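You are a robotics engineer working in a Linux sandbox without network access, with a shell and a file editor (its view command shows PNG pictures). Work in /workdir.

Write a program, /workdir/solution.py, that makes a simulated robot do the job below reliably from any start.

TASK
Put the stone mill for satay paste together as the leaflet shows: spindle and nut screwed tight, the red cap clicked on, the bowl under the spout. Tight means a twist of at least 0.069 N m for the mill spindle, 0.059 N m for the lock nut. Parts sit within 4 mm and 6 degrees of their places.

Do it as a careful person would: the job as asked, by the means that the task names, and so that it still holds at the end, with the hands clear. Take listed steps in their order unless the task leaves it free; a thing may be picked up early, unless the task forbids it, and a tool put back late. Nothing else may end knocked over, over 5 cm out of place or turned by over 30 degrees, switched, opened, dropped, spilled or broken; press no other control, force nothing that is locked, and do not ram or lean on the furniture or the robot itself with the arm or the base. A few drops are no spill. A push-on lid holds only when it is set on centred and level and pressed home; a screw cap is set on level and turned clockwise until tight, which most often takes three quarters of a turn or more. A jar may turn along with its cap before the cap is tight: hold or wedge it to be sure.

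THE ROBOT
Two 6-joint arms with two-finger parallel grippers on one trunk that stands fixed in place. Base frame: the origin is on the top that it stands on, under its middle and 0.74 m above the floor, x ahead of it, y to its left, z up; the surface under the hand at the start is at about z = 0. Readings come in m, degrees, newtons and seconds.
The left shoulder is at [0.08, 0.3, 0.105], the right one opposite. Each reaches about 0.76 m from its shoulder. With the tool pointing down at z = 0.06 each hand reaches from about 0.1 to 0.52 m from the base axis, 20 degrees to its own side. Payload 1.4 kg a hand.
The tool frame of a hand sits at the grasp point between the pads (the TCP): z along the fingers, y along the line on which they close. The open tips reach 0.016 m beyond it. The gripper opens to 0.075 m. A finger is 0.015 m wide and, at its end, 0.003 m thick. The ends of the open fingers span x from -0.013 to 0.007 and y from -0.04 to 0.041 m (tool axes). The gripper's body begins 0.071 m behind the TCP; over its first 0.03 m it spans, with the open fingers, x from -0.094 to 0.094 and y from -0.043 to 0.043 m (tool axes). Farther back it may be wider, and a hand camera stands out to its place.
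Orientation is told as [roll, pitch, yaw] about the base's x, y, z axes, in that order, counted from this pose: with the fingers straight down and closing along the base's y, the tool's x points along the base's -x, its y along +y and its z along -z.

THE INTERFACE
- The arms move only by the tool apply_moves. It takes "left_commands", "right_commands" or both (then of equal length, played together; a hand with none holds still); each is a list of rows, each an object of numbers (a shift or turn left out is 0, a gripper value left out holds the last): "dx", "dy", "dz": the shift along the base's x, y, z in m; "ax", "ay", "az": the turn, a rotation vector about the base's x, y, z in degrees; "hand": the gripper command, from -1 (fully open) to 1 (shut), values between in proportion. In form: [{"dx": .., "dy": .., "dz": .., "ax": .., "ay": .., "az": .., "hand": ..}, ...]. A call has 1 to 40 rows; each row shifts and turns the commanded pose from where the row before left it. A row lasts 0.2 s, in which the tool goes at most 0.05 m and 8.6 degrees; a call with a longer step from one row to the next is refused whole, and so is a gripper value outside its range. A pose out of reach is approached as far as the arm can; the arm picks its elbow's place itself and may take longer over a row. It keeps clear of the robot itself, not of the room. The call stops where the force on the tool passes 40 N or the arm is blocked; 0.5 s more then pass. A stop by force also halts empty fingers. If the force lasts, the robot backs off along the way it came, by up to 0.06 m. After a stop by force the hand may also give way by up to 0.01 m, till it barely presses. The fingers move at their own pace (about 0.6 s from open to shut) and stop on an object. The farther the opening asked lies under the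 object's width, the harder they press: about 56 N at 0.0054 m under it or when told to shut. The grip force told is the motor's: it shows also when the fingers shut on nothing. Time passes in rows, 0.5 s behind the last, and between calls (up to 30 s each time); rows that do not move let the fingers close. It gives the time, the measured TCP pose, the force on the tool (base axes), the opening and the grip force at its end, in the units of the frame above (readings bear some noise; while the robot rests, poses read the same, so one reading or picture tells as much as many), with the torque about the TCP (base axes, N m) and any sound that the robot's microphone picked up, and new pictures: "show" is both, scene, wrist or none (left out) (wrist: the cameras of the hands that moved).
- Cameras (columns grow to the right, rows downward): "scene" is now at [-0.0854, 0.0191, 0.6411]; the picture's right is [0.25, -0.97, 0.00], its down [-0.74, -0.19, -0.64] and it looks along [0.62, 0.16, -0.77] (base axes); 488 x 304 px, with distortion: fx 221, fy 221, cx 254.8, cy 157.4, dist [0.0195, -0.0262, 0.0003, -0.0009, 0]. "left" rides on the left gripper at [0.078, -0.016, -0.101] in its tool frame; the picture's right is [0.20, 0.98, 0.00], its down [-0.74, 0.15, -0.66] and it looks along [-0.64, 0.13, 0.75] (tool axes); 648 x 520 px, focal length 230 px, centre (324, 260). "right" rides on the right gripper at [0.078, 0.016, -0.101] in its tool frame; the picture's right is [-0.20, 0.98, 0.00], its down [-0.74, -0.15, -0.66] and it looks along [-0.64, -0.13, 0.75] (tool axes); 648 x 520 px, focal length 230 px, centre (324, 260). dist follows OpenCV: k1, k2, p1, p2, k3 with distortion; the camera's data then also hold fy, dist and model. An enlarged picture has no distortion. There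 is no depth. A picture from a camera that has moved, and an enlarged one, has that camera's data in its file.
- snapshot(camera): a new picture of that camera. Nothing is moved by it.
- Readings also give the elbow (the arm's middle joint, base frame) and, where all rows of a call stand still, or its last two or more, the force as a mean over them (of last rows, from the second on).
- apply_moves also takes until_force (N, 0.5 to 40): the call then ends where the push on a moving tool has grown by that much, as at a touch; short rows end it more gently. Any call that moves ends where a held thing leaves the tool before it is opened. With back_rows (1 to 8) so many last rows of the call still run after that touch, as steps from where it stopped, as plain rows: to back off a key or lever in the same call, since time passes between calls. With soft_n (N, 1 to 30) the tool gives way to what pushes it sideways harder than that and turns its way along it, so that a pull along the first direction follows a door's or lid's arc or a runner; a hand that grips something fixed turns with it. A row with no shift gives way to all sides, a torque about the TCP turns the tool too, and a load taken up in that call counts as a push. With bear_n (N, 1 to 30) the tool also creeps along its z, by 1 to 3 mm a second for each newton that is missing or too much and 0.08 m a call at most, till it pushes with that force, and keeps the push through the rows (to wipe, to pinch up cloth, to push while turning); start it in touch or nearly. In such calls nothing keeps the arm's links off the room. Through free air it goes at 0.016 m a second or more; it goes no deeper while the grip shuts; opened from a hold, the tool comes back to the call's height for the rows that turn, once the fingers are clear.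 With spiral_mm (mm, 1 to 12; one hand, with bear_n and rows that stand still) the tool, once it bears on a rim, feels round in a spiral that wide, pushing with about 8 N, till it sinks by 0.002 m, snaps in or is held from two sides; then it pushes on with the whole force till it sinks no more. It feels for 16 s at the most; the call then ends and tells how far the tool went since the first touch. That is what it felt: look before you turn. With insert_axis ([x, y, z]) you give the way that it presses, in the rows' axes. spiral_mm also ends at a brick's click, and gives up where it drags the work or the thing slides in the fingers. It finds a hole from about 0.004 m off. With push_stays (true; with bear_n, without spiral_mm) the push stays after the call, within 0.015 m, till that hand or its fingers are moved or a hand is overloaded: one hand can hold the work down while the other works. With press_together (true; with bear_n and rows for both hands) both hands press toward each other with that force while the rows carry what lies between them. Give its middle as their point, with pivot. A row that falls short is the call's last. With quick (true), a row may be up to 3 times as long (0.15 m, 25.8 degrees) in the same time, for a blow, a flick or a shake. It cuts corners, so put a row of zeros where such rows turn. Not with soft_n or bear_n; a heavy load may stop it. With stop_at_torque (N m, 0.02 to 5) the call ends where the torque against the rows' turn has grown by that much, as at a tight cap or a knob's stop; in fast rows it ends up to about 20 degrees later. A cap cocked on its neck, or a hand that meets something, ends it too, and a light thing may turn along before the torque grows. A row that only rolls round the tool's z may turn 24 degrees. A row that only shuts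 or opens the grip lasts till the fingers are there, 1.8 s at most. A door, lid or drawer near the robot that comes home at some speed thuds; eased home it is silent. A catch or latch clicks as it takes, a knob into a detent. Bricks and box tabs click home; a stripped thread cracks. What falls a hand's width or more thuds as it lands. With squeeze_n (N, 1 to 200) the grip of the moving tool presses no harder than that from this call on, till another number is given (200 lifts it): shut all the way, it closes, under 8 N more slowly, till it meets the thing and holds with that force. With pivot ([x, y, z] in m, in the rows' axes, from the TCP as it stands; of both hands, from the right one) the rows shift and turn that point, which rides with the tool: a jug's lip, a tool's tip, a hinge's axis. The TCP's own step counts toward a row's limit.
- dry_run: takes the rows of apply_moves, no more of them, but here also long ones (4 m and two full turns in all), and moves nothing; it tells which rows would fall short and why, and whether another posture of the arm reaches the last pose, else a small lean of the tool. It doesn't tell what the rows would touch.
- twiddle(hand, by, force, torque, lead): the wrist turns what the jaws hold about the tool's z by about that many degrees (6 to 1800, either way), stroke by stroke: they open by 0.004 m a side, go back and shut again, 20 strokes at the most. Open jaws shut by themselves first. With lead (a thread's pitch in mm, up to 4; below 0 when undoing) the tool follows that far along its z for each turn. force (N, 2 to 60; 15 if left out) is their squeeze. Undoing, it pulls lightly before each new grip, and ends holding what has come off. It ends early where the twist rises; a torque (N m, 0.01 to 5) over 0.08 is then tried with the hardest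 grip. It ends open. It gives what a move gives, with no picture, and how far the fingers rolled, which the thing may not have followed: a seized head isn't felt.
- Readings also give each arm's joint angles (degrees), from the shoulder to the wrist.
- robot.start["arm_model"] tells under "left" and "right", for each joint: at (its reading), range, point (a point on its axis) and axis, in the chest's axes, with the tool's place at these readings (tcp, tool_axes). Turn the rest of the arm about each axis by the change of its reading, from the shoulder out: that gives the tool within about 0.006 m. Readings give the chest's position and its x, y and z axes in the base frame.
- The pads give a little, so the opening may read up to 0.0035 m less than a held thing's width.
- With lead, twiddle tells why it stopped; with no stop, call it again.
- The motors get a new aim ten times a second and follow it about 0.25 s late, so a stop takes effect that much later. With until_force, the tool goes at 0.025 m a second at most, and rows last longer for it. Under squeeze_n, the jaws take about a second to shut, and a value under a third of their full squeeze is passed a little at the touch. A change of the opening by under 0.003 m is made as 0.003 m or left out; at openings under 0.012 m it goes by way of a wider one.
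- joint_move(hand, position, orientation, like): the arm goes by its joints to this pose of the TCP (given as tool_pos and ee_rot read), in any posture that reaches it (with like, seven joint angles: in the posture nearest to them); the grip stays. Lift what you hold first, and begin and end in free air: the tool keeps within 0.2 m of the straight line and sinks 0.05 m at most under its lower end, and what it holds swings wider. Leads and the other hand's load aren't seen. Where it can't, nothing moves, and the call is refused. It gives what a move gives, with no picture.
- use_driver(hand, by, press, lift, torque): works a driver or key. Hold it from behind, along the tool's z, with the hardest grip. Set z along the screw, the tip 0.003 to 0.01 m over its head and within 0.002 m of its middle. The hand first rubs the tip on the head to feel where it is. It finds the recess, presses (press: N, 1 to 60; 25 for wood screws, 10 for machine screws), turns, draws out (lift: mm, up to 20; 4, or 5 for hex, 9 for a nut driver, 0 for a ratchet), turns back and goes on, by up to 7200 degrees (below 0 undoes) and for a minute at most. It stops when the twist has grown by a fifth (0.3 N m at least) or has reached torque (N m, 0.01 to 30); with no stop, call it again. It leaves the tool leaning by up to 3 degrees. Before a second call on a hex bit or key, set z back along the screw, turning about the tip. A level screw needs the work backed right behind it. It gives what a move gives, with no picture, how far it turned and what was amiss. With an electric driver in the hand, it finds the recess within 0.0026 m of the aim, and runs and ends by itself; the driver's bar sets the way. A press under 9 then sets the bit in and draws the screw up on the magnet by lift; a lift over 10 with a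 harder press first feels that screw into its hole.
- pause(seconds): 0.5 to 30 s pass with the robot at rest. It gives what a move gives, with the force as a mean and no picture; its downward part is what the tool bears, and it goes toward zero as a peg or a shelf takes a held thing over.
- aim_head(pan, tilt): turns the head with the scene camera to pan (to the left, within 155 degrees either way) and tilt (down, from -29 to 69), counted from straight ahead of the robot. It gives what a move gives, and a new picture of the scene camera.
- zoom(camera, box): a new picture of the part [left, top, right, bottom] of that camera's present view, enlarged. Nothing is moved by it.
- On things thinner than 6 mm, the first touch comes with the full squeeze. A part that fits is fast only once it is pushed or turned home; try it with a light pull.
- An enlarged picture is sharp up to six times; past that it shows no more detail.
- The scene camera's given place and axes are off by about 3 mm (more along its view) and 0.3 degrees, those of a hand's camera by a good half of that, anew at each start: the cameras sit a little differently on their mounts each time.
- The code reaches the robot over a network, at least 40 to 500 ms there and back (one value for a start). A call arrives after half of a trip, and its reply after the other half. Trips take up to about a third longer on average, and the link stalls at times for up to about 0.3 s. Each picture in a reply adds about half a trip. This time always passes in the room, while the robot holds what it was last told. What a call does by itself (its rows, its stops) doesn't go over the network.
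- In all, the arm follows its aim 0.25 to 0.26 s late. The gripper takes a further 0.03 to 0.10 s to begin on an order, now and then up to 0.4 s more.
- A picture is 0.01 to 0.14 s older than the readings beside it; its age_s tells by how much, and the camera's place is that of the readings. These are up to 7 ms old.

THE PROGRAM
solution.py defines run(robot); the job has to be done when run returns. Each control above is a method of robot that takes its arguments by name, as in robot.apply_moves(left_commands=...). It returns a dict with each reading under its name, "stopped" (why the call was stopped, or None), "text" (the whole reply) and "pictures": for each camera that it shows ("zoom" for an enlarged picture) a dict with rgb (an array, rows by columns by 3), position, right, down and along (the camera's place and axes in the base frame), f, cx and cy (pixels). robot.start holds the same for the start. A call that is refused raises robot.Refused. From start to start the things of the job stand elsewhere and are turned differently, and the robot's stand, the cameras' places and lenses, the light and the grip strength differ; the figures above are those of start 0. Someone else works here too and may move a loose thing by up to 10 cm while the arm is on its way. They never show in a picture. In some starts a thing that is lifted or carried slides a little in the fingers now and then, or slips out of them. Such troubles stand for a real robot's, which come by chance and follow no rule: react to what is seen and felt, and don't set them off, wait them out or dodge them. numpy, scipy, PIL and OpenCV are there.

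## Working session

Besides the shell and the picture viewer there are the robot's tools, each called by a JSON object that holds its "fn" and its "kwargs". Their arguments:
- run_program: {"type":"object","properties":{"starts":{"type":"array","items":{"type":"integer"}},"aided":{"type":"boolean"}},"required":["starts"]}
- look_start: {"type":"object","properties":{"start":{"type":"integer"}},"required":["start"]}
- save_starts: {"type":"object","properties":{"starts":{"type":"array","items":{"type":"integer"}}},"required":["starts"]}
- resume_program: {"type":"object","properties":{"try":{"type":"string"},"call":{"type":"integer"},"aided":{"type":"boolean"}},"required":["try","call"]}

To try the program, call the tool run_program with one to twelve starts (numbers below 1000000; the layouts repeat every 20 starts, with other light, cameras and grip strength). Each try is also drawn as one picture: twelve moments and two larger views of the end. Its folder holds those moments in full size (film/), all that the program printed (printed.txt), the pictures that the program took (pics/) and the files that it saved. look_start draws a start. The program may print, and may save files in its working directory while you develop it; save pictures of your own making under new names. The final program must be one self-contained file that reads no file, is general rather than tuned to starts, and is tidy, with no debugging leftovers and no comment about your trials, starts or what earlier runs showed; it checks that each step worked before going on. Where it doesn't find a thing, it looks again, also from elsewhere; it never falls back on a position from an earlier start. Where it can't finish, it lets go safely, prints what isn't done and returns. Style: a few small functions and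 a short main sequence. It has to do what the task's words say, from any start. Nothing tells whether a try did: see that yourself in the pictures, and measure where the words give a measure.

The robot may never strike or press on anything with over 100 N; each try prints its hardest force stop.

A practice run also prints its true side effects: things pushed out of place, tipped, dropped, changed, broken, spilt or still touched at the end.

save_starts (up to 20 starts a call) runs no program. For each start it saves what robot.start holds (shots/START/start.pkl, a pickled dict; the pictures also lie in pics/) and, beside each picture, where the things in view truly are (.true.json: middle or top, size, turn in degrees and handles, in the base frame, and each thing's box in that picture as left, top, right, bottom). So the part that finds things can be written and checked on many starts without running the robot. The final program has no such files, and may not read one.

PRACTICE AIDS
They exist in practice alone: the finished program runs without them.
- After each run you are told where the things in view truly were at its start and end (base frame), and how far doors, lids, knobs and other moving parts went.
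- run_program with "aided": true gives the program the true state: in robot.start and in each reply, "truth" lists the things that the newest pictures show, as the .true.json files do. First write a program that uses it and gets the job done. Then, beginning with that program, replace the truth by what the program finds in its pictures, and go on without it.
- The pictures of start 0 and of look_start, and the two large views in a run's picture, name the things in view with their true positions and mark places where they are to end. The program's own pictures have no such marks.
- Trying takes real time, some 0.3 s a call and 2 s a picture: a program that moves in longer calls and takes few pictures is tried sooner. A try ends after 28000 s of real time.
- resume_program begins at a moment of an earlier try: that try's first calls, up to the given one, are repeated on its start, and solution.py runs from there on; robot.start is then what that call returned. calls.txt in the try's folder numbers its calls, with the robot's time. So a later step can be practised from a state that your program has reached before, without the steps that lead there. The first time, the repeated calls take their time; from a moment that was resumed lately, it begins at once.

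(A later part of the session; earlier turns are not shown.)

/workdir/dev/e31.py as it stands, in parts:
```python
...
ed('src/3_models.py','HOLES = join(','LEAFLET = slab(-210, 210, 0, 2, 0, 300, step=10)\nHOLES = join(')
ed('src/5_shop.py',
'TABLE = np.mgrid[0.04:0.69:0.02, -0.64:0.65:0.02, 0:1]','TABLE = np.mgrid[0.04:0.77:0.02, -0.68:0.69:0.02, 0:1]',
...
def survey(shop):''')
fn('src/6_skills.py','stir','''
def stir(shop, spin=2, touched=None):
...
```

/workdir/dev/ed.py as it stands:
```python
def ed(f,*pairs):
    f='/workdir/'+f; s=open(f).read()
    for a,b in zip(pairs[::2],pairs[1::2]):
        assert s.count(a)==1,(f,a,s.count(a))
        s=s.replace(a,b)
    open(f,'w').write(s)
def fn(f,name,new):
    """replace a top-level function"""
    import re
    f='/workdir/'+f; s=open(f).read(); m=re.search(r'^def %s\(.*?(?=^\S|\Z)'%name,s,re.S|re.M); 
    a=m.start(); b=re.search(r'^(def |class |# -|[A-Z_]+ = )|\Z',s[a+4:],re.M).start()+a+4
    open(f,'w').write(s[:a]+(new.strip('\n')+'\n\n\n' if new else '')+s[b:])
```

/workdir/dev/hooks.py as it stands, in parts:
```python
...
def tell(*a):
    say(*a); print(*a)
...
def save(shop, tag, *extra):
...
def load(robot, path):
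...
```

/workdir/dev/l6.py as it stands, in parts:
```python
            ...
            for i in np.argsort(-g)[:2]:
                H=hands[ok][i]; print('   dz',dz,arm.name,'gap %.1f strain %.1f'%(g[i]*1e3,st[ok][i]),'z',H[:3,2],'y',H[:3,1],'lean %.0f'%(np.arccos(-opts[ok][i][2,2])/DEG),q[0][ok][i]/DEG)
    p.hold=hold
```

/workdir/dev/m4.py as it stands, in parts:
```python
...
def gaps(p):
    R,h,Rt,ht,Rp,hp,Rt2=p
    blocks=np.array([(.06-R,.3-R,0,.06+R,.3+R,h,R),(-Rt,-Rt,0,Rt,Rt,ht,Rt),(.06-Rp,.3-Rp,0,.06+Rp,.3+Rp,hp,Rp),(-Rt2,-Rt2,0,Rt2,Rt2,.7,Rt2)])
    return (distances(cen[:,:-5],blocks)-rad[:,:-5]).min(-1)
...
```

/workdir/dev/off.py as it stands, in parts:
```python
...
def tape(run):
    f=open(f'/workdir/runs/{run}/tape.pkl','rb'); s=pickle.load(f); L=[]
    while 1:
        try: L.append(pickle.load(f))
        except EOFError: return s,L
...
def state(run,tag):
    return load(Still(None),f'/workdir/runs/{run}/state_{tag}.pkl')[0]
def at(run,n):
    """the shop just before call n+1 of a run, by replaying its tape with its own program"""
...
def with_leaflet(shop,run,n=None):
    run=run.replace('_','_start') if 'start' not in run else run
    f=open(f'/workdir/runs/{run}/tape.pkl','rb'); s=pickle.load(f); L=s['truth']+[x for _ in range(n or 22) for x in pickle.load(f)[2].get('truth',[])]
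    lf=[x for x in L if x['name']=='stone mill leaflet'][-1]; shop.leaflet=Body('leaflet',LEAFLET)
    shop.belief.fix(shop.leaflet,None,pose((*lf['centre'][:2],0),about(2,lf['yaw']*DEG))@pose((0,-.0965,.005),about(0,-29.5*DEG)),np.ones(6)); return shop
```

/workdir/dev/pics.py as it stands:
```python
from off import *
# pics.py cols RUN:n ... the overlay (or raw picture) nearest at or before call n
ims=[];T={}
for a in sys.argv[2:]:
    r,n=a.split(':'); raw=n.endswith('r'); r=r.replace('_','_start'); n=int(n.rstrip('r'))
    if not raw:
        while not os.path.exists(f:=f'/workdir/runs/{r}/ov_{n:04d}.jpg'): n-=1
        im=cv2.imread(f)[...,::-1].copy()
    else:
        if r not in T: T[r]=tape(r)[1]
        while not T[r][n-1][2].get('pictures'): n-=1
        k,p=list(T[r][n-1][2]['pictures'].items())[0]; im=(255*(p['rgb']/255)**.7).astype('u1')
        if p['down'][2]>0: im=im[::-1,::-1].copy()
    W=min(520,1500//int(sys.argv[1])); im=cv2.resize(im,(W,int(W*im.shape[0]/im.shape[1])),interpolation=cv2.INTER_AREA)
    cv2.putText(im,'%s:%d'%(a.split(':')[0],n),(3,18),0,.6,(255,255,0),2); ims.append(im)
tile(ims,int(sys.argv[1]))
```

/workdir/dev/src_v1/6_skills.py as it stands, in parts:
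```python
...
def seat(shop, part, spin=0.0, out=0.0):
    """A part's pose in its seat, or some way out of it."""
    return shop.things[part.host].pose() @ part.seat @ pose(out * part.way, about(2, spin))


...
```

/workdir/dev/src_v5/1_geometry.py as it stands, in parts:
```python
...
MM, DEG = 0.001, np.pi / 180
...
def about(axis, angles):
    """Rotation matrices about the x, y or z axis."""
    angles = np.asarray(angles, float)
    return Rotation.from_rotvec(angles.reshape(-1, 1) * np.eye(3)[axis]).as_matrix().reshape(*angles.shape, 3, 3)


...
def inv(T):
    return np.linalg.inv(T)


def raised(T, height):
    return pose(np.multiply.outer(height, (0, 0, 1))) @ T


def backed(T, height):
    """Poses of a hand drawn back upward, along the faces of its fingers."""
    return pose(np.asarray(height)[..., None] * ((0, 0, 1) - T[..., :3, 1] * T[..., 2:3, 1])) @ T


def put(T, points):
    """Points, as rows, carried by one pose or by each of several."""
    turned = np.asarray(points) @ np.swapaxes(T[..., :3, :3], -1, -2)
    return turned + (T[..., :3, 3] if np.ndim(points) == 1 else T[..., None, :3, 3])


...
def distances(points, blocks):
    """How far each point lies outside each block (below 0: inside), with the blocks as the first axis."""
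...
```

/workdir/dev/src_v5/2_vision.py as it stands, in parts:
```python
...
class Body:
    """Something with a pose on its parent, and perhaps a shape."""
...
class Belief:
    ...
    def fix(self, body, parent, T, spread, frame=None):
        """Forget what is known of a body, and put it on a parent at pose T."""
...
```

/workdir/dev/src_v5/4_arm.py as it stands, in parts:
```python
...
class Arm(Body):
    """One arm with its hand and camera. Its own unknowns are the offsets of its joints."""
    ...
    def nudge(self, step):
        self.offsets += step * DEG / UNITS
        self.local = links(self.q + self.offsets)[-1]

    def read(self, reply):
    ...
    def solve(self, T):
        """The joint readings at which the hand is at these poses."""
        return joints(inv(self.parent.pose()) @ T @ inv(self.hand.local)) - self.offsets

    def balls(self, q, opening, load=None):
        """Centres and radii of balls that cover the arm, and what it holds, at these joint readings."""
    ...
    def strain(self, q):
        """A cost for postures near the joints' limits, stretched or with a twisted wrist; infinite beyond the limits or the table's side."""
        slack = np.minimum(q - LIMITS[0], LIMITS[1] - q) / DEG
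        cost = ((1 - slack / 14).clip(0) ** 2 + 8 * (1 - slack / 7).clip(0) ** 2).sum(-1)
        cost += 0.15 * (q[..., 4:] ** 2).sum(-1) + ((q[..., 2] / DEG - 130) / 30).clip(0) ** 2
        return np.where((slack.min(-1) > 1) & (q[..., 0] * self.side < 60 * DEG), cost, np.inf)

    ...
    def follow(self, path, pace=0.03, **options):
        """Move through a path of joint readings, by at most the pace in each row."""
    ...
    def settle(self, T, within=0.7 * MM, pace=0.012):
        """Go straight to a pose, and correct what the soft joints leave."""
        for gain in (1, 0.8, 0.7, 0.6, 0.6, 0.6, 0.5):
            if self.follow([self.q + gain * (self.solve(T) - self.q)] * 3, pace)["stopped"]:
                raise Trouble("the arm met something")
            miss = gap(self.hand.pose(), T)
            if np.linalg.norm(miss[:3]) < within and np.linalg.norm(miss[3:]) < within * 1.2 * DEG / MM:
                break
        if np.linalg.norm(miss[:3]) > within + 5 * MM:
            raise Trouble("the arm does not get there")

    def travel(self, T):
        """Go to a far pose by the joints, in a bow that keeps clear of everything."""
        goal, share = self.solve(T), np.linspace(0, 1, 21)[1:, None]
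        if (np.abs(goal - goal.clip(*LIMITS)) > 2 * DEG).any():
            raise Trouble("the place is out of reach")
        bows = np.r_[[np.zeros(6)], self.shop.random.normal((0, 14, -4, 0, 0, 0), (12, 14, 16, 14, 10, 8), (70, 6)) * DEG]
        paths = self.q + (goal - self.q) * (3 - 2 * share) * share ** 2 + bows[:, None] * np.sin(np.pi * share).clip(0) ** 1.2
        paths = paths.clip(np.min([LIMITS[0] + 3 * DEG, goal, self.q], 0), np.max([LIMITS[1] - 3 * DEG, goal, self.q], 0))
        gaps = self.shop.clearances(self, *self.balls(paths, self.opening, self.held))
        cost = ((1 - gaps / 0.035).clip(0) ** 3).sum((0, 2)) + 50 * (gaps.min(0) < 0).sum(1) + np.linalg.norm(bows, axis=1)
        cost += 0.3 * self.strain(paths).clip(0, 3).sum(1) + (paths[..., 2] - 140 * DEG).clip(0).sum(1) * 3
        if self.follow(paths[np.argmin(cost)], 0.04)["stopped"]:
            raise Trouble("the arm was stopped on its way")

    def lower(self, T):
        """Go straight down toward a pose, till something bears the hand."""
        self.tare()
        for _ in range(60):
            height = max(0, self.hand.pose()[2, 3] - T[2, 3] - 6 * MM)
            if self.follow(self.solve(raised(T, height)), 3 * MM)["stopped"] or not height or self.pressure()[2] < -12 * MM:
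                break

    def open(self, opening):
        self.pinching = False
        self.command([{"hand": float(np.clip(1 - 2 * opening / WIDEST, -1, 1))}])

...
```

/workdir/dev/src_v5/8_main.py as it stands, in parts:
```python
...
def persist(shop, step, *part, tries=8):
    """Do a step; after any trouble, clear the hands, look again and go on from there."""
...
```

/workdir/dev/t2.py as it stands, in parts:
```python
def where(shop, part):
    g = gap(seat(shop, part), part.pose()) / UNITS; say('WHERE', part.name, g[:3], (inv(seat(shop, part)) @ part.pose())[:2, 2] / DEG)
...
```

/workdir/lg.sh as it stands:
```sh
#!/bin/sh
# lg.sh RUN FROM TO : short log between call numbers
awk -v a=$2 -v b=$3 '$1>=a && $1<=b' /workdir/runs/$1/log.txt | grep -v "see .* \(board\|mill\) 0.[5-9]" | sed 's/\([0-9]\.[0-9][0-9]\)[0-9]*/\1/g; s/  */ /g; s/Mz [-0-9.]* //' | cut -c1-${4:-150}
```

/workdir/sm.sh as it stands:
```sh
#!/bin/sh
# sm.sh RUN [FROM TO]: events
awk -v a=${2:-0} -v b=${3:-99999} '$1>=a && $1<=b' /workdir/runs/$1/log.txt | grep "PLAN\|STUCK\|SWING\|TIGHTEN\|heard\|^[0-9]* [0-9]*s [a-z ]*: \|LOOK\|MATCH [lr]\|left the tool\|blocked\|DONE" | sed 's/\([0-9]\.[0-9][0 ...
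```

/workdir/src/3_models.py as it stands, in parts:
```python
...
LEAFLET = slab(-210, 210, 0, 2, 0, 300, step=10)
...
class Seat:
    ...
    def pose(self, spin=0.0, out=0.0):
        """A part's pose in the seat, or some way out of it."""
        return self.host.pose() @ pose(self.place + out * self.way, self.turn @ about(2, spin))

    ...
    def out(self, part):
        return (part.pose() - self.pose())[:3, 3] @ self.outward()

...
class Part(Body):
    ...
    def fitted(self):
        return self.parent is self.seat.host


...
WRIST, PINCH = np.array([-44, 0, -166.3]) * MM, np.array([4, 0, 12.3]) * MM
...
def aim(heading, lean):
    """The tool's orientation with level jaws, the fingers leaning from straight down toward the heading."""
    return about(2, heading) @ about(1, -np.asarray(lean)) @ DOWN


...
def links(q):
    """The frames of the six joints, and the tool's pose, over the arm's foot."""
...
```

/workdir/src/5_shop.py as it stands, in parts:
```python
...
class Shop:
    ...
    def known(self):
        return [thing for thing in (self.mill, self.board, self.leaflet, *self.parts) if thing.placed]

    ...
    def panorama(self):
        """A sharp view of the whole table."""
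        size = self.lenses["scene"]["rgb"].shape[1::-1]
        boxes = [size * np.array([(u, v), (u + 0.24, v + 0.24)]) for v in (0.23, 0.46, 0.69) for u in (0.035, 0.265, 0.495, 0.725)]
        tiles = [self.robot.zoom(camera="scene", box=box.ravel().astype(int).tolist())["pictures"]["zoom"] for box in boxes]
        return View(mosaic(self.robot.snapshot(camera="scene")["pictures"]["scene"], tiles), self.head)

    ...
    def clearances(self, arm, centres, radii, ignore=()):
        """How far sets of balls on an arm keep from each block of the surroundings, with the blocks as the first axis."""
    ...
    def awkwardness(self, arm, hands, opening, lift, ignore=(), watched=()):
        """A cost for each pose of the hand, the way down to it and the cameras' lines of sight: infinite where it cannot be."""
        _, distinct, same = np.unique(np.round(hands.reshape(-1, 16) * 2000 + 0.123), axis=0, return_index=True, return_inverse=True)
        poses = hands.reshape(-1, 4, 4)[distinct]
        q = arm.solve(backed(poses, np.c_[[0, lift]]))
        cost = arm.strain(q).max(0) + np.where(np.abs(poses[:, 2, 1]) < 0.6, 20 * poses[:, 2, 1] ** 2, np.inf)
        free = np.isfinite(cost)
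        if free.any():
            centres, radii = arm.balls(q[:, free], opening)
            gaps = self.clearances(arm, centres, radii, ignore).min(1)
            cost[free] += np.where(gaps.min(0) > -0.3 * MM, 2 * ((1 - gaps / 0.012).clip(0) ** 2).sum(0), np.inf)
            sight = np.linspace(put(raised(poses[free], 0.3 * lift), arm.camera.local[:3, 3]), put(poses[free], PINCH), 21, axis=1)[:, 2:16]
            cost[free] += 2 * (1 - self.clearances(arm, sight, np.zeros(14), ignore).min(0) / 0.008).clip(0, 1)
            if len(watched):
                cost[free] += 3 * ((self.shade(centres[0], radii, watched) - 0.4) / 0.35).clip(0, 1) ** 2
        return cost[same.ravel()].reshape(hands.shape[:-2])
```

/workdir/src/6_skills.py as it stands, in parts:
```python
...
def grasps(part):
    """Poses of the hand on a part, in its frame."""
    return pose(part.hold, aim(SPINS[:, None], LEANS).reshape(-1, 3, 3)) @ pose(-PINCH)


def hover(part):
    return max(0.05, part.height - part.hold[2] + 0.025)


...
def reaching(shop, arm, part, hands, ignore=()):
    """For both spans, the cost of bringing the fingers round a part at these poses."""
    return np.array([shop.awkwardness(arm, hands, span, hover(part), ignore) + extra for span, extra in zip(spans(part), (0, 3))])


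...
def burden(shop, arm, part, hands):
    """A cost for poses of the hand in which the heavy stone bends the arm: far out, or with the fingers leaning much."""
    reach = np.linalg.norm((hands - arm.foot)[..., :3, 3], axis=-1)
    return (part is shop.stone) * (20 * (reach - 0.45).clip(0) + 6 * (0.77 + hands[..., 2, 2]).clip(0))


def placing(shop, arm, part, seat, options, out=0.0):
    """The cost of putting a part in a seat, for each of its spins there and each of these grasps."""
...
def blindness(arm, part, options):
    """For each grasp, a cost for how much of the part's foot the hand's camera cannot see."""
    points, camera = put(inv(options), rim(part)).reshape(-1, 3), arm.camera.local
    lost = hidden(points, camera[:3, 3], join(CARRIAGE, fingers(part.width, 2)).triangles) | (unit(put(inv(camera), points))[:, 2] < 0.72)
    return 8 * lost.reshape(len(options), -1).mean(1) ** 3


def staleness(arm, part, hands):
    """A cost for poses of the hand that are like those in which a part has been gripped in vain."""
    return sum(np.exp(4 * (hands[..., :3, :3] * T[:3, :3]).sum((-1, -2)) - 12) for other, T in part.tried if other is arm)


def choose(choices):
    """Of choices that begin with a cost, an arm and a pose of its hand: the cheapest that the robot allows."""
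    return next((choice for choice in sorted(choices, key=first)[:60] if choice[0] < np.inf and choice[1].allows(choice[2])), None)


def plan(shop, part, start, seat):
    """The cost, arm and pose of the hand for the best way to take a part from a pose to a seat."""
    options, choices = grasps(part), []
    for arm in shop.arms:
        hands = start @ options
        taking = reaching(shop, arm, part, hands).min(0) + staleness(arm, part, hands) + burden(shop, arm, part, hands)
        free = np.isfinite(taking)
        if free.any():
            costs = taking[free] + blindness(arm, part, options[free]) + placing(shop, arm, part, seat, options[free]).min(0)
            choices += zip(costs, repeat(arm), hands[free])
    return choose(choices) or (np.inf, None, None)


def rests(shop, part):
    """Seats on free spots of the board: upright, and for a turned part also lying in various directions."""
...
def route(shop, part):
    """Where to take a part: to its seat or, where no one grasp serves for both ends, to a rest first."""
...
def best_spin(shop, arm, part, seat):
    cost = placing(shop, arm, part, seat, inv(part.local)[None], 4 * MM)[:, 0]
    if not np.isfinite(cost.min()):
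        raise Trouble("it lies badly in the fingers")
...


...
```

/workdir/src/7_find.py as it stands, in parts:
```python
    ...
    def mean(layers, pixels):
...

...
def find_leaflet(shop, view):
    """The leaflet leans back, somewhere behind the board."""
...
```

```bash
cd /workdir/dev && export OMP_NUM_THREADS=1 OPENBLAS_NUM_THREADS=1; cat > l7.py <<'E'
from off import *
Arm.allows=lambda s,T: True
def limit(shop,arm,H,p,span):
    q=arm.solve(backed(H,np.array([0,.05]))); c,r=arm.balls(q,span); out=[]
    for th in shop.known():
        if th is p: continue
        d=(distances(put(inv(th.pose()),c),th.shape.blocks).min(0)-r); i=np.unravel_index(d.argmin(),d.shape)
        if d.min()<.01: out.append('%s %.1f@%d%s'%(th.name,d.min()*1e3,i[0],np.round(put(inv(H),c[0][i[1]])*1e3).astype(int).tolist()))
    return out
def best(shop,p,tag):
    print(tag)
    opts=pose(p.hold,aim((np.arange(-180,180,5)*DEG)[:,None],np.arange(-180,180,5)*DEG).reshape(-1,3,3))@pose(-PINCH); hands=p.pose()@opts
    for arm in shop.arms:
        q=arm.solve(backed(hands,np.c_[[0,.05]])); st=arm.strain(q).max(0); ok=np.isfinite(st)&(np.abs(hands[:,2,1])<.75)
        g=shop.clearances(arm,*arm.balls(q[:,ok],p.width+.012),[p]).min((0,1))
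        for i in np.argsort(-g)[:2]:
            H=hands[ok][i]; print('   ',arm.name,'gap %.1f strain %.1f'%(g[i]*1e3,st[ok][i]),'z',H[:3,2],'y',H[:3,1],'lean %.0f'%(np.arccos(-opts[ok][i][2,2])/DEG),limit(shop,arm,H,p,p.width+.012))
run='030_57'; shop=with_leaflet(at(run,866),run,866); p=shop.parts[7]
best(shop,p,'full')
for q in shop.parts[3:7]: q.placed=False
best(shop,p,'no crank'); print(plan(shop,p,p.pose(),p.seat)[0])
for q in shop.parts[:3]: q.placed=False
best(shop,p,'bare'); print([plan(shop,p,p.pose(),r)[0] for r in rests(shop,p)])
run='030_39'; shop=with_leaflet(at(run,858),run,858); p=shop.parts[4]; r=route(shop,p); print(r is p.seat,plan(shop,p,p.pose(),r)[0],plan(shop,p,r.pose(),p.seat)[0])
E
python3 l7.py
```

```text
full
    left gap -13.7 strain 0.5 z [ 0.69 -0.03 -0.73] y [ 0.01  1.   -0.03] lean 90 ['mill -7.3@0[86, -17, -110]', 'upper stone -6.3@1[86, -17, -110]', 'crank arm -13.7@1[55, -12, -135]', 'drive peg 2.3@1[86, -17, -110]']
    left gap -18.0 strain 0.4 z [ 0.79  0.14 -0.59] y [-0.1   0.99  0.1 ] lean 100 ['mill -18.0@1[86, -17, -110]', 'board 1.4@0[86, -17, -110]', 'crank arm -10.8@1[20, -6, -150]', 'drive peg 4.5@0[-67, 39, -223]', 'lock nut 6.9@0[-67, 39, -223]']
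    right gap 0.2 strain 0.1 z [ 0.43  0.68 -0.59] y [-0.47  0.73  0.5 ] lean 85 ['mill 5.5@0[86, 17, -110]', 'leaflet 0.2@0[-76, -36, -68]']
    right gap -0.5 strain 0.0 z [ 0.53  0.62 -0.57] y [-0.43  0.78  0.45] lean 90 ['mill -0.5@0[86, 17, -110]', 'leaflet 1.8@0[-3, -19, 15]']
no crank
    left gap -7.3 strain 0.5 z [ 0.69 -0.03 -0.73] y [ 0.01  1.   -0.03] lean 90 ['mill -7.3@0[86, -17, -110]', 'upper stone -6.3@1[86, -17, -110]']
    left gap -18.0 strain 0.4 z [ 0.79  0.14 -0.59] y [-0.1   0.99  0.1 ] lean 100 ['mill -18.0@1[86, -17, -110]', 'board 1.4@0[86, -17, -110]']
    right gap 0.2 strain 0.1 z [ 0.43  0.68 -0.59] y [-0.47  0.73  0.5 ] lean 85 ['mill 5.5@0[86, 17, -110]', 'leaflet 0.2@0[-76, -36, -68]']
    right gap -0.5 strain 0.0 z [ 0.53  0.62 -0.57] y [-0.43  0.78  0.45] lean 90 ['mill -0.5@0[86, 17, -110]', 'leaflet 1.8@0[-3, -19, 15]']
inf
bare
    left gap -7.3 strain 0.5 z [ 0.69 -0.03 -0.73] y [ 0.01  1.   -0.03] lean 90 ['mill -7.3@0[86, -17, -110]']
    left gap -18.0 strain 0.1 z [ 0.68 -0.12 -0.72] y [ 0.07  0.99 -0.09] lean 90 ['mill -18.0@0[86, -17, -110]']
    right gap 0.2 strain 0.1 z [ 0.43  0.68 -0.59] y [-0.47  0.73  0.5 ] lean 85 ['mill 5.5@0[86, 17, -110]', 'leaflet 0.2@0[-76, -36, -68]']
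    right gap -0.5 strain 0.0 z [ 0.53  0.62 -0.57] y [-0.43  0.78  0.45] lean 90 ['mill -0.5@0[86, 17, -110]', 'leaflet 1.8@0[-3, -19, 15]']
[inf, inf, inf, inf, inf, inf, inf, inf, inf, inf, inf, inf, inf, inf, inf, inf, inf, inf, inf, inf, inf, inf, inf, inf, inf, inf]
False 1.7143071947806625 2.835993981645008
```

```bash
cd /workdir/dev && export OMP_NUM_THREADS=1 OPENBLAS_NUM_THREADS=1; cat > l8.py <<'E'
exec(open('l7.py').read().split("def best")[0])
def best(shop,p,tag,skews,dzs,hl=.05):
    print(tag)
    for sk in skews:
      for dz in dzs:
        R=aim((np.arange(-180,180,4)*DEG)[:,None],np.arange(-180,180,4)*DEG); S=about(2,(np.arange(-180,180,4)*DEG)[:,None])
        R=(S@about(0,sk*DEG)@np.swapaxes(S,-1,-2)@R).reshape(-1,3,3)
        opts=pose(p.hold+(0,0,dz*MM),R)@pose(-PINCH); hands=p.pose()@opts; res=[]
        for arm in shop.arms:
            q=arm.solve(backed(hands,np.c_[[0,hl]])); st=arm.strain(q).max(0); ok=(st<3)&(np.abs(hands[:,2,1])<.75)
            if not ok.any(): continue
            g=shop.clearances(arm,*arm.balls(q[:,ok],p.width+.012),[p]).min((0,1)); i=g.argmax(); res.append((g[i],arm,hands[ok][i],st[ok][i],opts[ok][i]))
        g,arm,H,st,o=max(res,key=first)
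        print('   sk',sk,'dz',dz,arm.name,'gap %.1f strain %.1f'%(g*1e3,st),'z',H[:3,2],'y',H[:3,1],'lean %.0f'%(np.arccos(-o[2,2])/DEG),limit(shop,arm,H,p,p.width+.012))
run='030_57'; shop=with_leaflet(at(run,866),run,866); p=shop.parts[7]
best(shop,p,'leaning',(-20,-10,0,10,20),(-10,0))
shop=with_leaflet(at(run,954),run,954); p=shop.parts[7]
best(shop,p,'lying',(-20,-10,0,10,20),(0,10))
E
python3 l8.py; cd ..; for r in 021_start37 023_start57 024_start77 029_start77; do echo $r; ./sm.sh $r | tr ';' '\n' | grep "crank grip" | tr '\n' ';'; echo; done
```

```text
leaning
   sk -20 dz -10 right gap 4.2 strain 0.1 z [ 0.4   0.51 -0.76] y [-0.63  0.75  0.17] lean 77 ['mill 6.7@0[86, 17, -110]', 'board 9.8@0[6, 19, 15]', 'leaflet 4.2@0[-3, -19, 15]']
   sk -20 dz 0 right gap 2.7 strain 0.0 z [ 0.52  0.5  -0.7 ] y [-0.6   0.79  0.13] lean 84 ['mill 4.9@0[86, 17, -110]', 'leaflet 2.7@0[-3, -19, 15]']
   sk -10 dz -10 right gap 3.5 strain 0.0 z [ 0.4   0.61 -0.68] y [-0.57  0.75  0.34] lean 80 ['mill 6.7@0[86, 17, -110]', 'leaflet 3.5@0[-3, -19, 15]']
   sk -10 dz 0 right gap 1.7 strain 0.0 z [ 0.48  0.57 -0.66] y [-0.53  0.79  0.3 ] lean 84 ['mill 1.9@0[86, 17, -110]', 'leaflet 1.7@0[-3, -19, 15]']
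   sk 0 dz -10 right gap 2.2 strain 0.0 z [ 0.44  0.64 -0.63] y [-0.45  0.76  0.47] lean 84 ['mill 2.2@0[86, 17, -110]', 'leaflet 3.8@0[-3, -19, 15]']
   sk 0 dz 0 right gap 1.2 strain 0.0 z [ 0.49  0.65 -0.58] y [-0.45  0.76  0.47] lean 88 ['mill 2.1@0[86, 17, -110]', 'leaflet 1.2@0[-3, -19, 15]']
   sk 10 dz -10 right gap -1.0 strain 0.1 z [ 0.46  0.7  -0.54] y [-0.35  0.71  0.62] lean 88 ['mill 2.4@0[86, 17, -110]', 'board 9.3@0[4, -22, -11]', 'leaflet -1.0@0[-76, -36, -68]']
   sk 10 dz 0 right gap 0.4 strain 0.1 z [ 0.51  0.69 -0.5 ] y [-0.35  0.71  0.62] lean 92 ['mill 0.4@0[86, 17, -110]', 'leaflet 1.0@0[-3, -19, 15]']
   sk 20 dz -10 left gap -3.3 strain 1.8 z [ 0.22 -0.73 -0.65] y [ 0.78  0.53 -0.33] lean 73 ['mill -3.3@1[86, -17, -110]', 'leaflet -1.4@0[-76, 36, -68]']
   sk 20 dz 0 left gap -2.3 strain 0.4 z [ 0.26 -0.76 -0.6 ] y [ 0.78  0.53 -0.33] lean 77 ['mill -2.3@0[86, -17, -110]', 'leaflet -1.3@0[-3, 19, 15]']
lying
   sk -20 dz 0 right gap -5.9 strain 1.5 z [ 0.29  0.52 -0.81] y [-0.    0.84  0.54] lean 62 ['mill -5.9@0[86, 17, -110]', 'leaflet -3.9@0[-76, -36, -68]']
   sk -20 dz 10 right gap -3.1 strain 0.3 z [ 0.26  0.57 -0.78] y [0.01 0.81 0.59] lean 62 ['mill -3.1@0[86, 17, -110]', 'board 8.3@0[5, -21, 4]', 'leaflet -1.0@0[-76, -36, -68]', 'crank arm 7.7@1[86, 17, -110]']
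   sk -10 dz 0 right gap -5.4 strain 0.1 z [ 0.37  0.66 -0.65] y [-0.14  0.73  0.67] lean 53 ['mill -5.4@0[86, 17, -110]', 'leaflet -3.7@0[-76, -36, -68]']
   sk -10 dz 10 right gap -4.9 strain 0.3 z [ 0.26  0.64 -0.73] y [-0.15  0.77  0.62] lean 61 ['mill -4.0@0[86, 17, -110]', 'leaflet -4.9@0[-76, -36, -68]']
   sk 0 dz 0 right gap -0.3 strain 0.1 z [ 0.42  0.7  -0.58] y [-0.32  0.71  0.63] lean 48 ['mill -0.3@0[86, 17, -110]', 'leaflet 3.6@0[-76, -36, -68]']
   sk 0 dz 10 right gap -0.2 strain 0.1 z [ 0.47  0.72 -0.51] y [-0.3   0.67  0.68] lean 44 ['mill -0.2@0[86, 17, -110]', 'board 7.1@0[2, -25, -21]']
   sk 10 dz 0 right gap 5.3 strain 0.1 z [ 0.39  0.62 -0.68] y [-0.53  0.76  0.38] lean 53 ['mill 6.9@0[86, 17, -110]']
   sk 10 dz 10 right gap 5.2 strain 1.3 z [ 0.28  0.58 -0.76] y [-0.53  0.76  0.38] lean 61 ['mill 5.6@0[86, 17, -110]']
   sk 20 dz 0 right gap 10.3 strain 2.1 z [ 0.36  0.48 -0.8 ] y [-0.69  0.71  0.11] lean 58 []
   sk 20 dz 10 right gap 7.9 strain 0.3 z [ 0.34  0.53 -0.78] y [-0.69  0.7   0.18] lean 58 ['board 7.9@0[6, 19, 15]']
021_start37

023_start57
1088 LOOK crank grip right 6 6 0.84 27;1089 MATCH right crank grip 0.82 23;1091 crank grip: there is no way to hold it;1109 LOOK crank grip right 6 6 0.87 24;1110 MATCH right crank grip 0.85 27;1112 crank grip: there is no way to hold it;1130 LOOK crank grip right 6 6 0.82 24;1131 MATCH right crank grip 0.81 27;1133 crank grip: there is no way to hold it;1151 LOOK crank grip right 6 6 0.80 22;1152 MATCH right crank grip 0.81 25;1154 crank grip: there is no way to hold it;1172 LOOK crank grip right 6 6 0.84 22;1173 MATCH right crank grip 0.82 25;1175 crank grip: there is no way to hold it;
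024_start77

029_start77
```

```bash
cd /workdir/dev && export OMP_NUM_THREADS=1 OPENBLAS_NUM_THREADS=1; cat > l9.py <<'E'
exec(open('l7.py').read().split("def best")[0])
def lim(shop,arm,p):
    c,r=arm.balls(arm.q,arm.opening); out=[]; H=arm.hand.pose()
    for th in shop.known():
        d=(distances(put(inv(th.pose()),c),th.shape.blocks).min(0)-r); i=d.argmin()
        if d.min()<.012: out.append('%s %.1f%s'%(th.name,d.min()*1e3,np.round(put(inv(H),c[i])*1e3).astype(int).tolist()))
    return out
for run,ns in (('030_77',(993,994,995,997,999,1000,1138,1141)),('030_57',(901,904,907,910,921))):
  for n in ns:
    shop=with_leaflet(at(run,n),run,n); arm=shop.arms[1]; print(run,n,arm.hand.pose()[:3,3]*1e3,lim(shop,arm,shop.parts[7]))
E
python3 l9.py; python3 pics.py 2 030_77:993r 030_77:1139r; python3 - <<'E'
from PIL import Image
a=Image.open('/tmp/a.png'); import glob
f=sorted(glob.glob('/workdir/runs/030_start77/film/*')); print(f)
E
```

```text
030_77 993 [564.34 -34.47  52.89] ['mill 0.9[86, 17, -110]', 'leaflet 2.9[-3, -24, 15]', 'crank grip 11.5[-3, -24, 15]']
030_77 994 [565.89 -29.9   48.5 ] ['mill -4.2[86, 17, -110]', 'leaflet 1.3[-3, -24, 15]', 'crank grip 9.8[-3, -24, 15]']
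030_77 995 [565.88 -29.81  47.81] ['mill -4.7[86, 17, -110]', 'leaflet 1.0[-3, -24, 15]', 'crank grip 10.1[-3, -24, 15]']
030_77 997 [565.46 -29.73  46.52] ['mill -5.2[86, 17, -110]', 'leaflet 1.6[-3, -24, 15]', 'crank grip 10.5[-3, -24, 15]']
030_77 999 [565.16 -29.76  43.42] ['mill -5.7[86, 17, -110]', 'leaflet 1.4[-3, -24, 15]', 'crank grip 9.2[6, 24, 15]']
030_77 1000 [557.16 -23.45  25.81] ['mill -5.7[86, 17, -110]', 'leaflet 2.7[-3, -24, 15]', 'crank grip 10.1[-1, 25, 4]']
030_77 1138 [563.29 -28.81  34.66] ['mill -2.7[86, 17, -110]', 'leaflet -0.4[-76, -36, -68]', 'crank grip 5.8[5, 20, 10]']
030_77 1141 [561.93 -28.54  34.25] ['mill -3.7[86, 17, -110]', 'leaflet -0.1[-76, -36, -68]', 'crank grip -0.7[-8, 13, 10]']
030_57 901 [571.34 -31.95  64.3 ] ['leaflet 4.5[-76, -36, -68]', 'crank grip 8.0[6, -24, 15]']
030_57 904 [565.6  -34.18  49.4 ] ['leaflet 4.6[-76, -36, -68]', 'crank grip 11.3[-3, 24, 15]']
030_57 907 [563.86 -36.62  46.97] ['leaflet 4.4[-76, -36, -68]', 'crank grip 9.2[-3, 24, 15]']
030_57 910 [561.33 -28.85  33.34] ['mill 3.7[86, 17, -110]', 'leaflet 4.8[-76, -36, -68]', 'crank grip 9.3[1, 25, 10]']
030_57 921 [560.39 -27.76  35.41] ['mill 3.6[86, 17, -110]', 'leaflet 5.7[-76, -36, -68]', 'crank grip 10.1[-3, -25, 10]']
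['/workdir/runs/030_start77/film/00_0s.png', '/workdir/runs/030_start77/film/01_73s.png', '/workdir/runs/030_start77/film/02_126s.png', '/workdir/runs/030_start77/film/03_265s.png', '/workdir/runs/030_start77/film/04_418s.png', '/workdir/runs/030_start77/film/05_648s.png', '/workdir/runs/030_start77/film/06_900s.png', '/workdir/runs/030_start77/film/07_1073s.png', '/workdir/runs/030_start77/film/08_1322s.png', '/workdir/runs/030_start77/film/09_1770s.png', '/workdir/runs/030_start77/film/10_1994s.png', '/workdir/runs/030_start77/film/11_2381s.png']
```

```bash
cd /workdir/dev && export OMP_NUM_THREADS=1 OPENBLAS_NUM_THREADS=1; cat > e32.py <<'E'
from ed import *
ed('src/6_skills.py','def hover(part):','''def skewed(part, options, angle):
    """Grasps with the jaws askew by an angle: as they close, they turn the part square."""
    return pose(part.hold, Rotation.from_rotvec(np.cross(options[:, :3, 1], (0, 0, angle))).as_matrix()) @ pose(-part.hold) @ options


def hover(part):''')
fn('src/6_skills.py','plan','''
def plan(shop, part, start, seat):
    """The cost, arm and pose of the hand for the best way to take a part from a pose to a seat."""
    options, choices = grasps(part), []
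    skews = np.array((0, -10, 10, -20, 20) if start[2, 2] < 0.9 and part.height > 1.9 * part.width and not part.keyed else [0])
    hands = start @ np.array([skewed(part, options, skew * DEG) for skew in skews])
    for arm in shop.arms:
        taking = reaching(shop, arm, part, hands).min(0) + staleness(arm, part, hands) + burden(shop, arm, part, hands) + skews[:, None] ** 2 / 100
        free = np.isfinite(taking.min(0))
        if free.any():
            costs = taking.min(0)[free] + blindness(arm, part, options[free]) + placing(shop, arm, part, seat, options[free]).min(0)
            choices += zip(costs, repeat(arm), hands[taking.argmin(0)[free], free])
    return choose(choices) or (np.inf, None, None)
''')
ed('src/5_shop.py','''np.where(gaps.min(0) > -0.3 * MM, 2 * ((1 - gaps / 0.012).clip(0) ** 2).sum(0), np.inf)''','''2 * ((1 - gaps / 0.012).clip(0) ** 2).sum(0) + np.interp(gaps.min(0) / MM, (-2.5, -0.3), (20, 0), np.inf)''')
E
python3 e32.py; cat > l10.py <<'E'
exec(open('l7.py').read().split("def best")[0])
for run,n,k in (('030_57',866,7),('030_57',954,7),('030_77',958,7),('030_77',1086,7),('030_39',858,4)):
    shop=with_leaflet(at(run,n),run,n); p=shop.parts[k]; p.tried=[]; t0=time.time()
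    c,a,H=plan(shop,p,p.pose(),p.seat); t1=time.time(); seat=route(shop,p); t2=time.time()
    print(run,n,'direct %.1f'%c,'%.1fs route %.0fs'%(t1-t0,t2-t1),seat is p.seat)
    c,a,H=plan(shop,p,p.pose(),seat); g=inv(p.pose())@H
    print('   ',a.name,'%.1f'%c,'skew %.0f'%(np.arcsin(g[2,1])/DEG),H[:3,2],H[:3,1],reaching(shop,a,p,H[None])[:,0],limit(shop,a,H,p,p.width+.012))
E
python3 l10.py
```

```text
030_57 866 direct 10.8 0.4s route 19s True
    right 10.8 skew -10 [ 0.45  0.6  -0.67] [-0.55  0.77  0.32] [21.78  9.62] ['mill 5.0@0[86, 17, -110]', 'leaflet 1.1@0[-3, -19, 15]']
030_57 954 direct 5.3 0.3s route 0s True
    right 5.3 skew 10 [ 0.42  0.52 -0.74] [-0.55  0.8   0.25] [3.54 8.11] ['mill 1.4@0[86, 17, -110]']
030_77 958 direct 8.9 0.4s route 21s True
    right 8.9 skew -20 [ 0.51  0.49 -0.71] [-0.6   0.79  0.12] [4.65 9.24] ['mill 3.8@0[86, 17, -110]', 'leaflet 3.1@0[-3, -19, 15]']
030_77 1086 direct 6.5 0.4s route 0s True
    right 6.5 skew -10 [ 0.36  0.5  -0.79] [-0.49  0.82  0.3 ] [5.25 9.74] ['mill 2.9@0[86, 17, -110]', 'leaflet 4.0@0[-76, -36, -68]']
030_39 858 direct inf 0.2s route 13s False
    left 1.7 skew -0 [ 0.44  0.17 -0.88] [-0.32  0.95  0.02] [0.54 4.01] []
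```

```bash
cd /workdir/dev && export OMP_NUM_THREADS=1 OPENBLAS_NUM_THREADS=1; cat > l11.py <<'E'
from off import *
import inspect as I
Arm.allows=lambda s,T: True
src=open('/workdir/src/4_arm.py').read(); a=src.index('    def travel'); b=src.index('    def lower'); import textwrap
base=textwrap.dedent(src[a:b])
def variant(w):
    G=dict(globals()); exec(base.replace("    if self.follow(","    cost += %g * bool(self.held) * links(paths)[-1][..., 2, 3].mean(1)\n    k=np.argmin(cost); z=links(paths[k])[-1][:,2,3]; return z.max(),z.mean(),gaps[:,k,2:-2].min()\n    if self.follow("%w),G); return G['travel']
W=(0,10,25,50); Vs=[variant(w) for w in W]; R=[]
for run in ('030_start22','030_start34','030_start41','030_start60','030_start43'):
    for k in range(11):
        try: shop=with_leaflet(state(run,'p%d'%k),run)
        except FileNotFoundError: break
        p=shop.parts[k]
        if not p.placed: continue
        c,arm,H=plan(shop,p,p.pose(),p.seat)
        if not arm: continue
        g=inv(p.pose())@H; arm.q=arm.solve(raised(H,hover(p))); arm.nudge(np.zeros(6)); arm.opening=p.width
        shop.belief.fix(p,arm.hand,arm.hand.pose()@inv(g),np.ones(6)); arm.held=p
        T=p.seat.hover(best_spin(shop,arm,p,p.seat))@g; row=[]
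        for v in Vs: shop.random=np.random.default_rng(k); row.append(v(arm,T))
        R.append((k,row))
for k in range(11):
    A=np.array([r for kk,r in R if kk==k])*1e3
    print(k,*['| max %3.0f mean %3.0f gap %2.0f/%2.0f'%(*A[:,i].mean(0),A[:,i,2].min()) for i in range(len(W))])
E
python3 l11.py
```

```text
0 | max 191 mean 175 gap 29/28 | max 187 mean 171 gap 26/20 | max 177 mean 156 gap 21/18 | max 177 mean 146 gap 16/ 7
1 | max 258 mean 204 gap 34/27 | max 227 mean 169 gap 25/21 | max 223 mean 133 gap 24/21 | max 223 mean 111 gap 19/ 8
2 | max 274 mean 210 gap 36/28 | max 262 mean 186 gap 27/15 | max 262 mean 173 gap 24/13 | max 261 mean 156 gap 15/ 6
3 | max 279 mean 209 gap 32/18 | max 257 mean 169 gap 19/15 | max 257 mean 166 gap 20/15 | max 257 mean 158 gap 20/14
4 | max 277 mean 226 gap 28/22 | max 251 mean 190 gap 22/18 | max 243 mean 180 gap 20/18 | max 243 mean 180 gap 20/18
5 | max 279 mean 216 gap 39/37 | max 225 mean 147 gap 22/19 | max 225 mean 135 gap 23/19 | max 225 mean 128 gap 24/14
6 | max 240 mean 177 gap 29/15 | max 229 mean 161 gap 24/15 | max 229 mean 146 gap 26/15 | max 229 mean 146 gap 26/15
7 | max 303 mean 242 gap 39/36 | max 278 mean 179 gap 23/21 | max 278 mean 157 gap 27/19 | max 278 mean 145 gap 22/17
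8 | max 265 mean 190 gap 29/28 | max 261 mean 174 gap 26/21 | max 259 mean 149 gap 22/20 | max 259 mean 143 gap 20/18
9 | max 321 mean 257 gap 31/-5 | max 227 mean 176 gap 22/-5 | max 224 mean 161 gap 17/-5 | max 224 mean 156 gap 15/-5
10 | max 152 mean 125 gap 27/24 | max 106 mean  95 gap 28/21 | max 106 mean  95 gap 28/21 | max  90 mean  78 gap 21/19
```

```bash
cd /workdir/dev && export OMP_NUM_THREADS=1 OPENBLAS_NUM_THREADS=1; python3 - <<'E'
from ed import *
ed('src/4_arm.py','''(paths[..., 2] - 140 * DEG).clip(0).sum(1) * 3
''','''(paths[..., 2] - 140 * DEG).clip(0).sum(1) * 3
        cost += 7 * bool(self.held) * links(paths)[-1][..., 2, 3].mean(1)
''','in a bow that keeps clear of everything.','in a bow that keeps clear of everything and carries a load low.')
E
cat > t4.py <<'E'
_install = install
def install(shop, part):
    if not part.fitted() and not hasattr(part, 'saved'): part.saved = 1; save(shop, 'p%d' % shop.parts.index(part))
    _install(shop, part)
def trial(robot):
    shop, = load(robot, '/workdir/runs/RUN/state_pFROM.pkl')
    if not hasattr(shop, 'leaflet'): shop.leaflet = Body('leaflet', LEAFLET); find_leaflet(shop, shop.panorama())
    for step in [(install, p) for p in shop.parts[FROM:]] + [(recheck, p) for p in (shop.peg, *shop.parts[-2:])]:
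        if not persist(shop, *step, tries=5): return tell('GAVE UP', step[1].name)
    tell('DONE', robot.clock, robot.n)
E
cd ..; ./from.sh 030_start57 7
```

```text
1760 solution.py
861 1341s SAVED p7 call 861
```

{"fn": "resume_program", "kwargs": {"try": "030_start57", "call": 861, "aided": true}}

```text
start 57: the program ran to its end; ended at 2013 s after 452 calls; force stops 0; side effects: none; picture: runs/031_start57/film.png
truly, at the start (base frame, m): brass bearing ring middle [0.274, 0.185, 0.019], turned -90.0 degrees; upper millstone middle [0.353, 0.334, 0.034], turned 47.0 degrees; crank arm middle [0.244, -0.205, 0.046], turned 60.0 degrees; drive peg middle [0.45, 0.183, 0.036], turned -160.0 degrees; white washer middle [0.274, 0.12, 0.018], turned -90.0 degrees; crank grip middle [0.562, -0.024, 0.025], turned -79.0 degrees; feed hopper middle [0.374, 0.192, 0.039], turned 89.0 degrees; small blue bowl middle [0.51, -0.274, 0.025], turned 144.0 degrees; mill spindle middle [0.474, 0.345, 0.055], turned -90.0 degrees; lock nut middle [0.322, 0.208, 0.016], turned 119.0 degrees; grip cap middle [0.209, -0.062, 0.016], turned 62.0 degrees; stone mill base middle [0.414, -0.02, 0.054], turned -90.0 degrees; stone mill board middle [0.374, -0.015, 0.014], turned -90.0 degrees; stone mill leaflet middle [0.669, -0.015, 0.133], turned -90.0 degrees
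truly, at the end (base frame, m): upper millstone middle [0.413, 0.025, 0.124], turned -91.0 degrees; crank arm middle [0.412, -0.021, 0.182], turned -91.0 degrees; drive peg middle [0.412, -0.012, 0.146], turned 105.0 degrees; white washer middle [0.413, 0.025, 0.163], turned 124.0 degrees; crank grip middle [0.412, -0.066, 0.182], turned -57.0 degrees; feed hopper middle [0.414, 0.062, 0.15], turned 42.0 degrees; small blue bowl middle [0.414, -0.097, 0.039], turned 174.0 degrees; mill spindle middle [0.413, 0.025, 0.135], turned -108.0 degrees; lock nut middle [0.413, 0.025, 0.172], turned 106.0 degrees; grip cap middle [0.411, -0.067, 0.214], turned 50.0 degrees
drive peg: it is nowhere to be seen
DONE 2012.1 452
```

```bash
cd /workdir && export OMP_NUM_THREADS=1 OPENBLAS_NUM_THREADS=1; ./sm.sh 031_start57; ./lg.sh 031_start57 0 100 150 | grep "PLAN\|see right f... crank grip\|squeeze\|TRUTH\|leaflet"; cd dev;  python3 - <<'E'
from off import *
s,L=tape('031_start57'); last=None
for n in range(1,110):
    t={x['name']:x for x in L[n-1][2].get('truth',[])}
    cur=[(t[k]['centre'],t[k]['yaw'],t[k]['tilt']) for k in ('crank grip','stone mill leaflet') if k in t]
    if len(cur)==2 and cur!=last: print(n,cur); last=cur
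E
```

```text
16 LOOK crank grip right 6 6 0.84 24;17 MATCH right crank grip 0.83 23;49 PLAN crank grip right cost 11.8 lean 83 ;114 LOOK red cap right 8 8 0.82 11;115 MATCH right red cap 0.78 12;119 PLAN red cap right cost 1.7 lean 38 ;160 STUCK red cap 6.98;198 heard: snap;207 SWING crank arm right -4.00 0.0;234 LOOK feed hopper left 12 12 0.81 46;235 MATCH left feed hopper 0.83 51;239 PLAN feed hopper left cost 0.1 lean 52 ;293 LOOK bowl right 12 12 0.68 49;294 MATCH right bowl 0.72 57;298 PLAN bowl right cost 1.0 lean 45 ;370 LOOK drive peg left 77 275 0.00 -inf;373 LOOK drive peg right 65 198 0.00 -inf;376 LOOK drive peg left 30 133 0.00 -inf;379 LOOK drive peg right 45 103 0.00 -inf;382 LOOK drive peg right 7 58 0.00 -inf;385 LOOK drive peg left 222 2032 0.53 4;386 MATCH left drive peg 0.51 5;389 LOOK drive peg right 203 1810 0.32 0;392 LOOK drive peg left 182 1607 0.48 1;393 MATCH left drive peg 0.32 -0;396 LOOK drive peg right 159 1425 0.32 -0;399 LOOK drive peg right 173 1266 0.00 -inf;402 LOOK drive peg right 108 1093 0.00 -inf;405 LOOK drive peg right 123 985 0.00 -inf;408 LOOK drive peg left 101 862 0.00 -inf;411 LOOK drive peg left 126 761 0.29 -1;414 LOOK drive peg left 94 635 0.45 2;415 MATCH left drive peg 0.42 3;418 LOOK drive peg left 49 541 0.31 -1;421 LOOK drive peg right 46 492 0.00 -inf;422 drive peg: it is nowhere to be seen;441 LOOK drive peg right 64 284 0.00 -inf;444 LOOK drive peg left 75 220 0.00 -inf;447 LOOK drive peg left 53 145 0.81 15;448 MATCH left drive peg 0.87 23;452 DONE 2012.1 452;
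14 0s see scene f247 leaflet 0.90 [-0.38 -3.1 2.11 0.23 -0.02 0. ] 
14 0s see scene f1012 leaflet 0.99 [ 0.19 2.98 -1.16 -0.13 0.01 0.02] 
17 1348s see right f700 crank grip 0.92 [ 0.48 -0.42 0.01 0.38 0.49 -10.85] 
19 1355s TRUTH crank grip [0.56, -0.02, 0.02] -79.0 48 belief [562.78 -20.6 25.33] out -150.6 spin 166.9
49 1355s PLAN crank grip right cost 11.8 lean 83 [ 18.99 45.42 118.38 59.41 33.01 -2.58] seat
53 1386s see right f700 crank grip 0.79 [-0.66 0.31 0.12 -0.08 -0.11 4.72] 
55 1388s see right f700 crank grip 0.74 [-1.21 0.12 0.65 -0. 0.06 -0.64] 
58 1391s see right f700 crank grip 0.39 [-0.45 0.53 -0.16 0.13 0.06 -0.83] 
64 1398s mv r 1 [0. 0. 0.] {'squeeze_n': 40} p [563.1 -32.9 40.9] F [-1.0, -0.7, 0.9] o 19.9 34.4 
70 1406s see right f492 crank grip 0.51 [-2.53 1.55 1.73 2.94 6.89 0.01] 
78 1412s see right f660 crank grip 0.88 [ 1.53 -0.61 0.72 1.21 4.27 -0.02] 
83 1415s see right f700 crank grip 0.92 [ 0.47 -0.19 0.27 -0. 0.15 -0. ] 
85 1417s TRUTH crank grip [0.40, -0.06, 0.24] -64.0 2 belief [406.58 -64.72 238.84] out 56.9 spin 169.8
15 [([0.562, -0.024, 0.025], -79.0, 48), ([0.669, -0.015, 0.133], -90.0, 0)]
56 [([0.564, -0.024, 0.024], -79.0, 51), ([0.672, -0.013, 0.133], -90.0, 0)]
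64 [([0.566, -0.016, 0.025], -67.0, 50), ([0.672, -0.013, 0.133], -90.0, 0)]
65 [([0.565, -0.016, 0.065], -67.0, 51), ([0.672, -0.013, 0.133], -90.0, 0)]
66 [([0.566, -0.016, 0.075], -67.0, 50), ([0.672, -0.013, 0.133], -90.0, 0)]
67 [([0.41, -0.062, 0.269], -64.0, 10), ([0.672, -0.013, 0.133], -90.0, 0)]
71 [([0.403, -0.062, 0.255], -63.0, 1), ([0.672, -0.013, 0.133], -90.0, 0)]
72 [([0.404, -0.066, 0.252], -63.0, 1), ([0.672, -0.013, 0.133], -90.0, 0)]
73 [([0.403, -0.067, 0.254], -63.0, 1), ([0.672, -0.013, 0.133], -90.0, 0)]
75 [([0.402, -0.067, 0.253], -63.0, 1), ([0.672, -0.013, 0.133], -90.0, 0)]
79 [([0.403, -0.066, 0.252], -63.0, 3), ([0.672, -0.013, 0.133], -90.0, 0)]
80 [([0.405, -0.066, 0.247], -63.0, 2), ([0.672, -0.013, 0.133], -90.0, 0)]
82 [([0.405, -0.066, 0.246], -63.0, 2), ([0.672, -0.013, 0.133], -90.0, 0)]
84 [([0.407, -0.066, 0.244], -64.0, 2), ([0.672, -0.013, 0.133], -90.0, 0)]
85 [([0.406, -0.067, 0.24], -64.0, 2), ([0.672, -0.013, 0.133], -90.0, 0)]
86 [([0.406, -0.067, 0.238], -63.0, 2), ([0.672, -0.013, 0.133], -90.0, 0)]
87 [([0.406, -0.067, 0.236], -64.0, 2), ([0.672, -0.013, 0.133], -90.0, 0)]
88 [([0.406, -0.068, 0.234], -64.0, 2), ([0.672, -0.013, 0.133], -90.0, 0)]
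89 [([0.406, -0.067, 0.229], -64.0, 2), ([0.672, -0.013, 0.133], -90.0, 0)]
90 [([0.406, -0.067, 0.226], -64.0, 2), ([0.672, -0.013, 0.133], -90.0, 0)]
91 [([0.406, -0.067, 0.224], -64.0, 2), ([0.672, -0.013, 0.133], -90.0, 0)]
92 [([0.407, -0.067, 0.221], -64.0, 2), ([0.672, -0.013, 0.133], -90.0, 0)]
93 [([0.406, -0.067, 0.21], -64.0, 2), ([0.672, -0.013, 0.133], -90.0, 0)]
94 [([0.407, -0.065, 0.196], -63.0, 2), ([0.672, -0.013, 0.133], -90.0, 0)]
95 [([0.407, -0.065, 0.189], -63.0, 2), ([0.672, -0.013, 0.133], -90.0, 0)]
96 [([0.407, -0.065, 0.185], -63.0, 2), ([0.672, -0.013, 0.133], -90.0, 0)]
97 [([0.406, -0.066, 0.182], -64.0, 3), ([0.672, -0.013, 0.133], -90.0, 0)]
98 [([0.407, -0.066, 0.182], -64.0, 3), ([0.672, -0.013, 0.133], -90.0, 0)]
100 [([0.408, -0.065, 0.182], -64.0, 2), ([0.672, -0.013, 0.133], -90.0, 0)]
104 [([0.407, -0.065, 0.183], -63.0, 3), ([0.672, -0.013, 0.133], -90.0, 0)]
105 [([0.406, -0.065, 0.183], -63.0, 3), ([0.672, -0.013, 0.133], -90.0, 0)]
106 [([0.407, -0.065, 0.182], -63.0, 2), ([0.672, -0.013, 0.133], -90.0, 0)]
```

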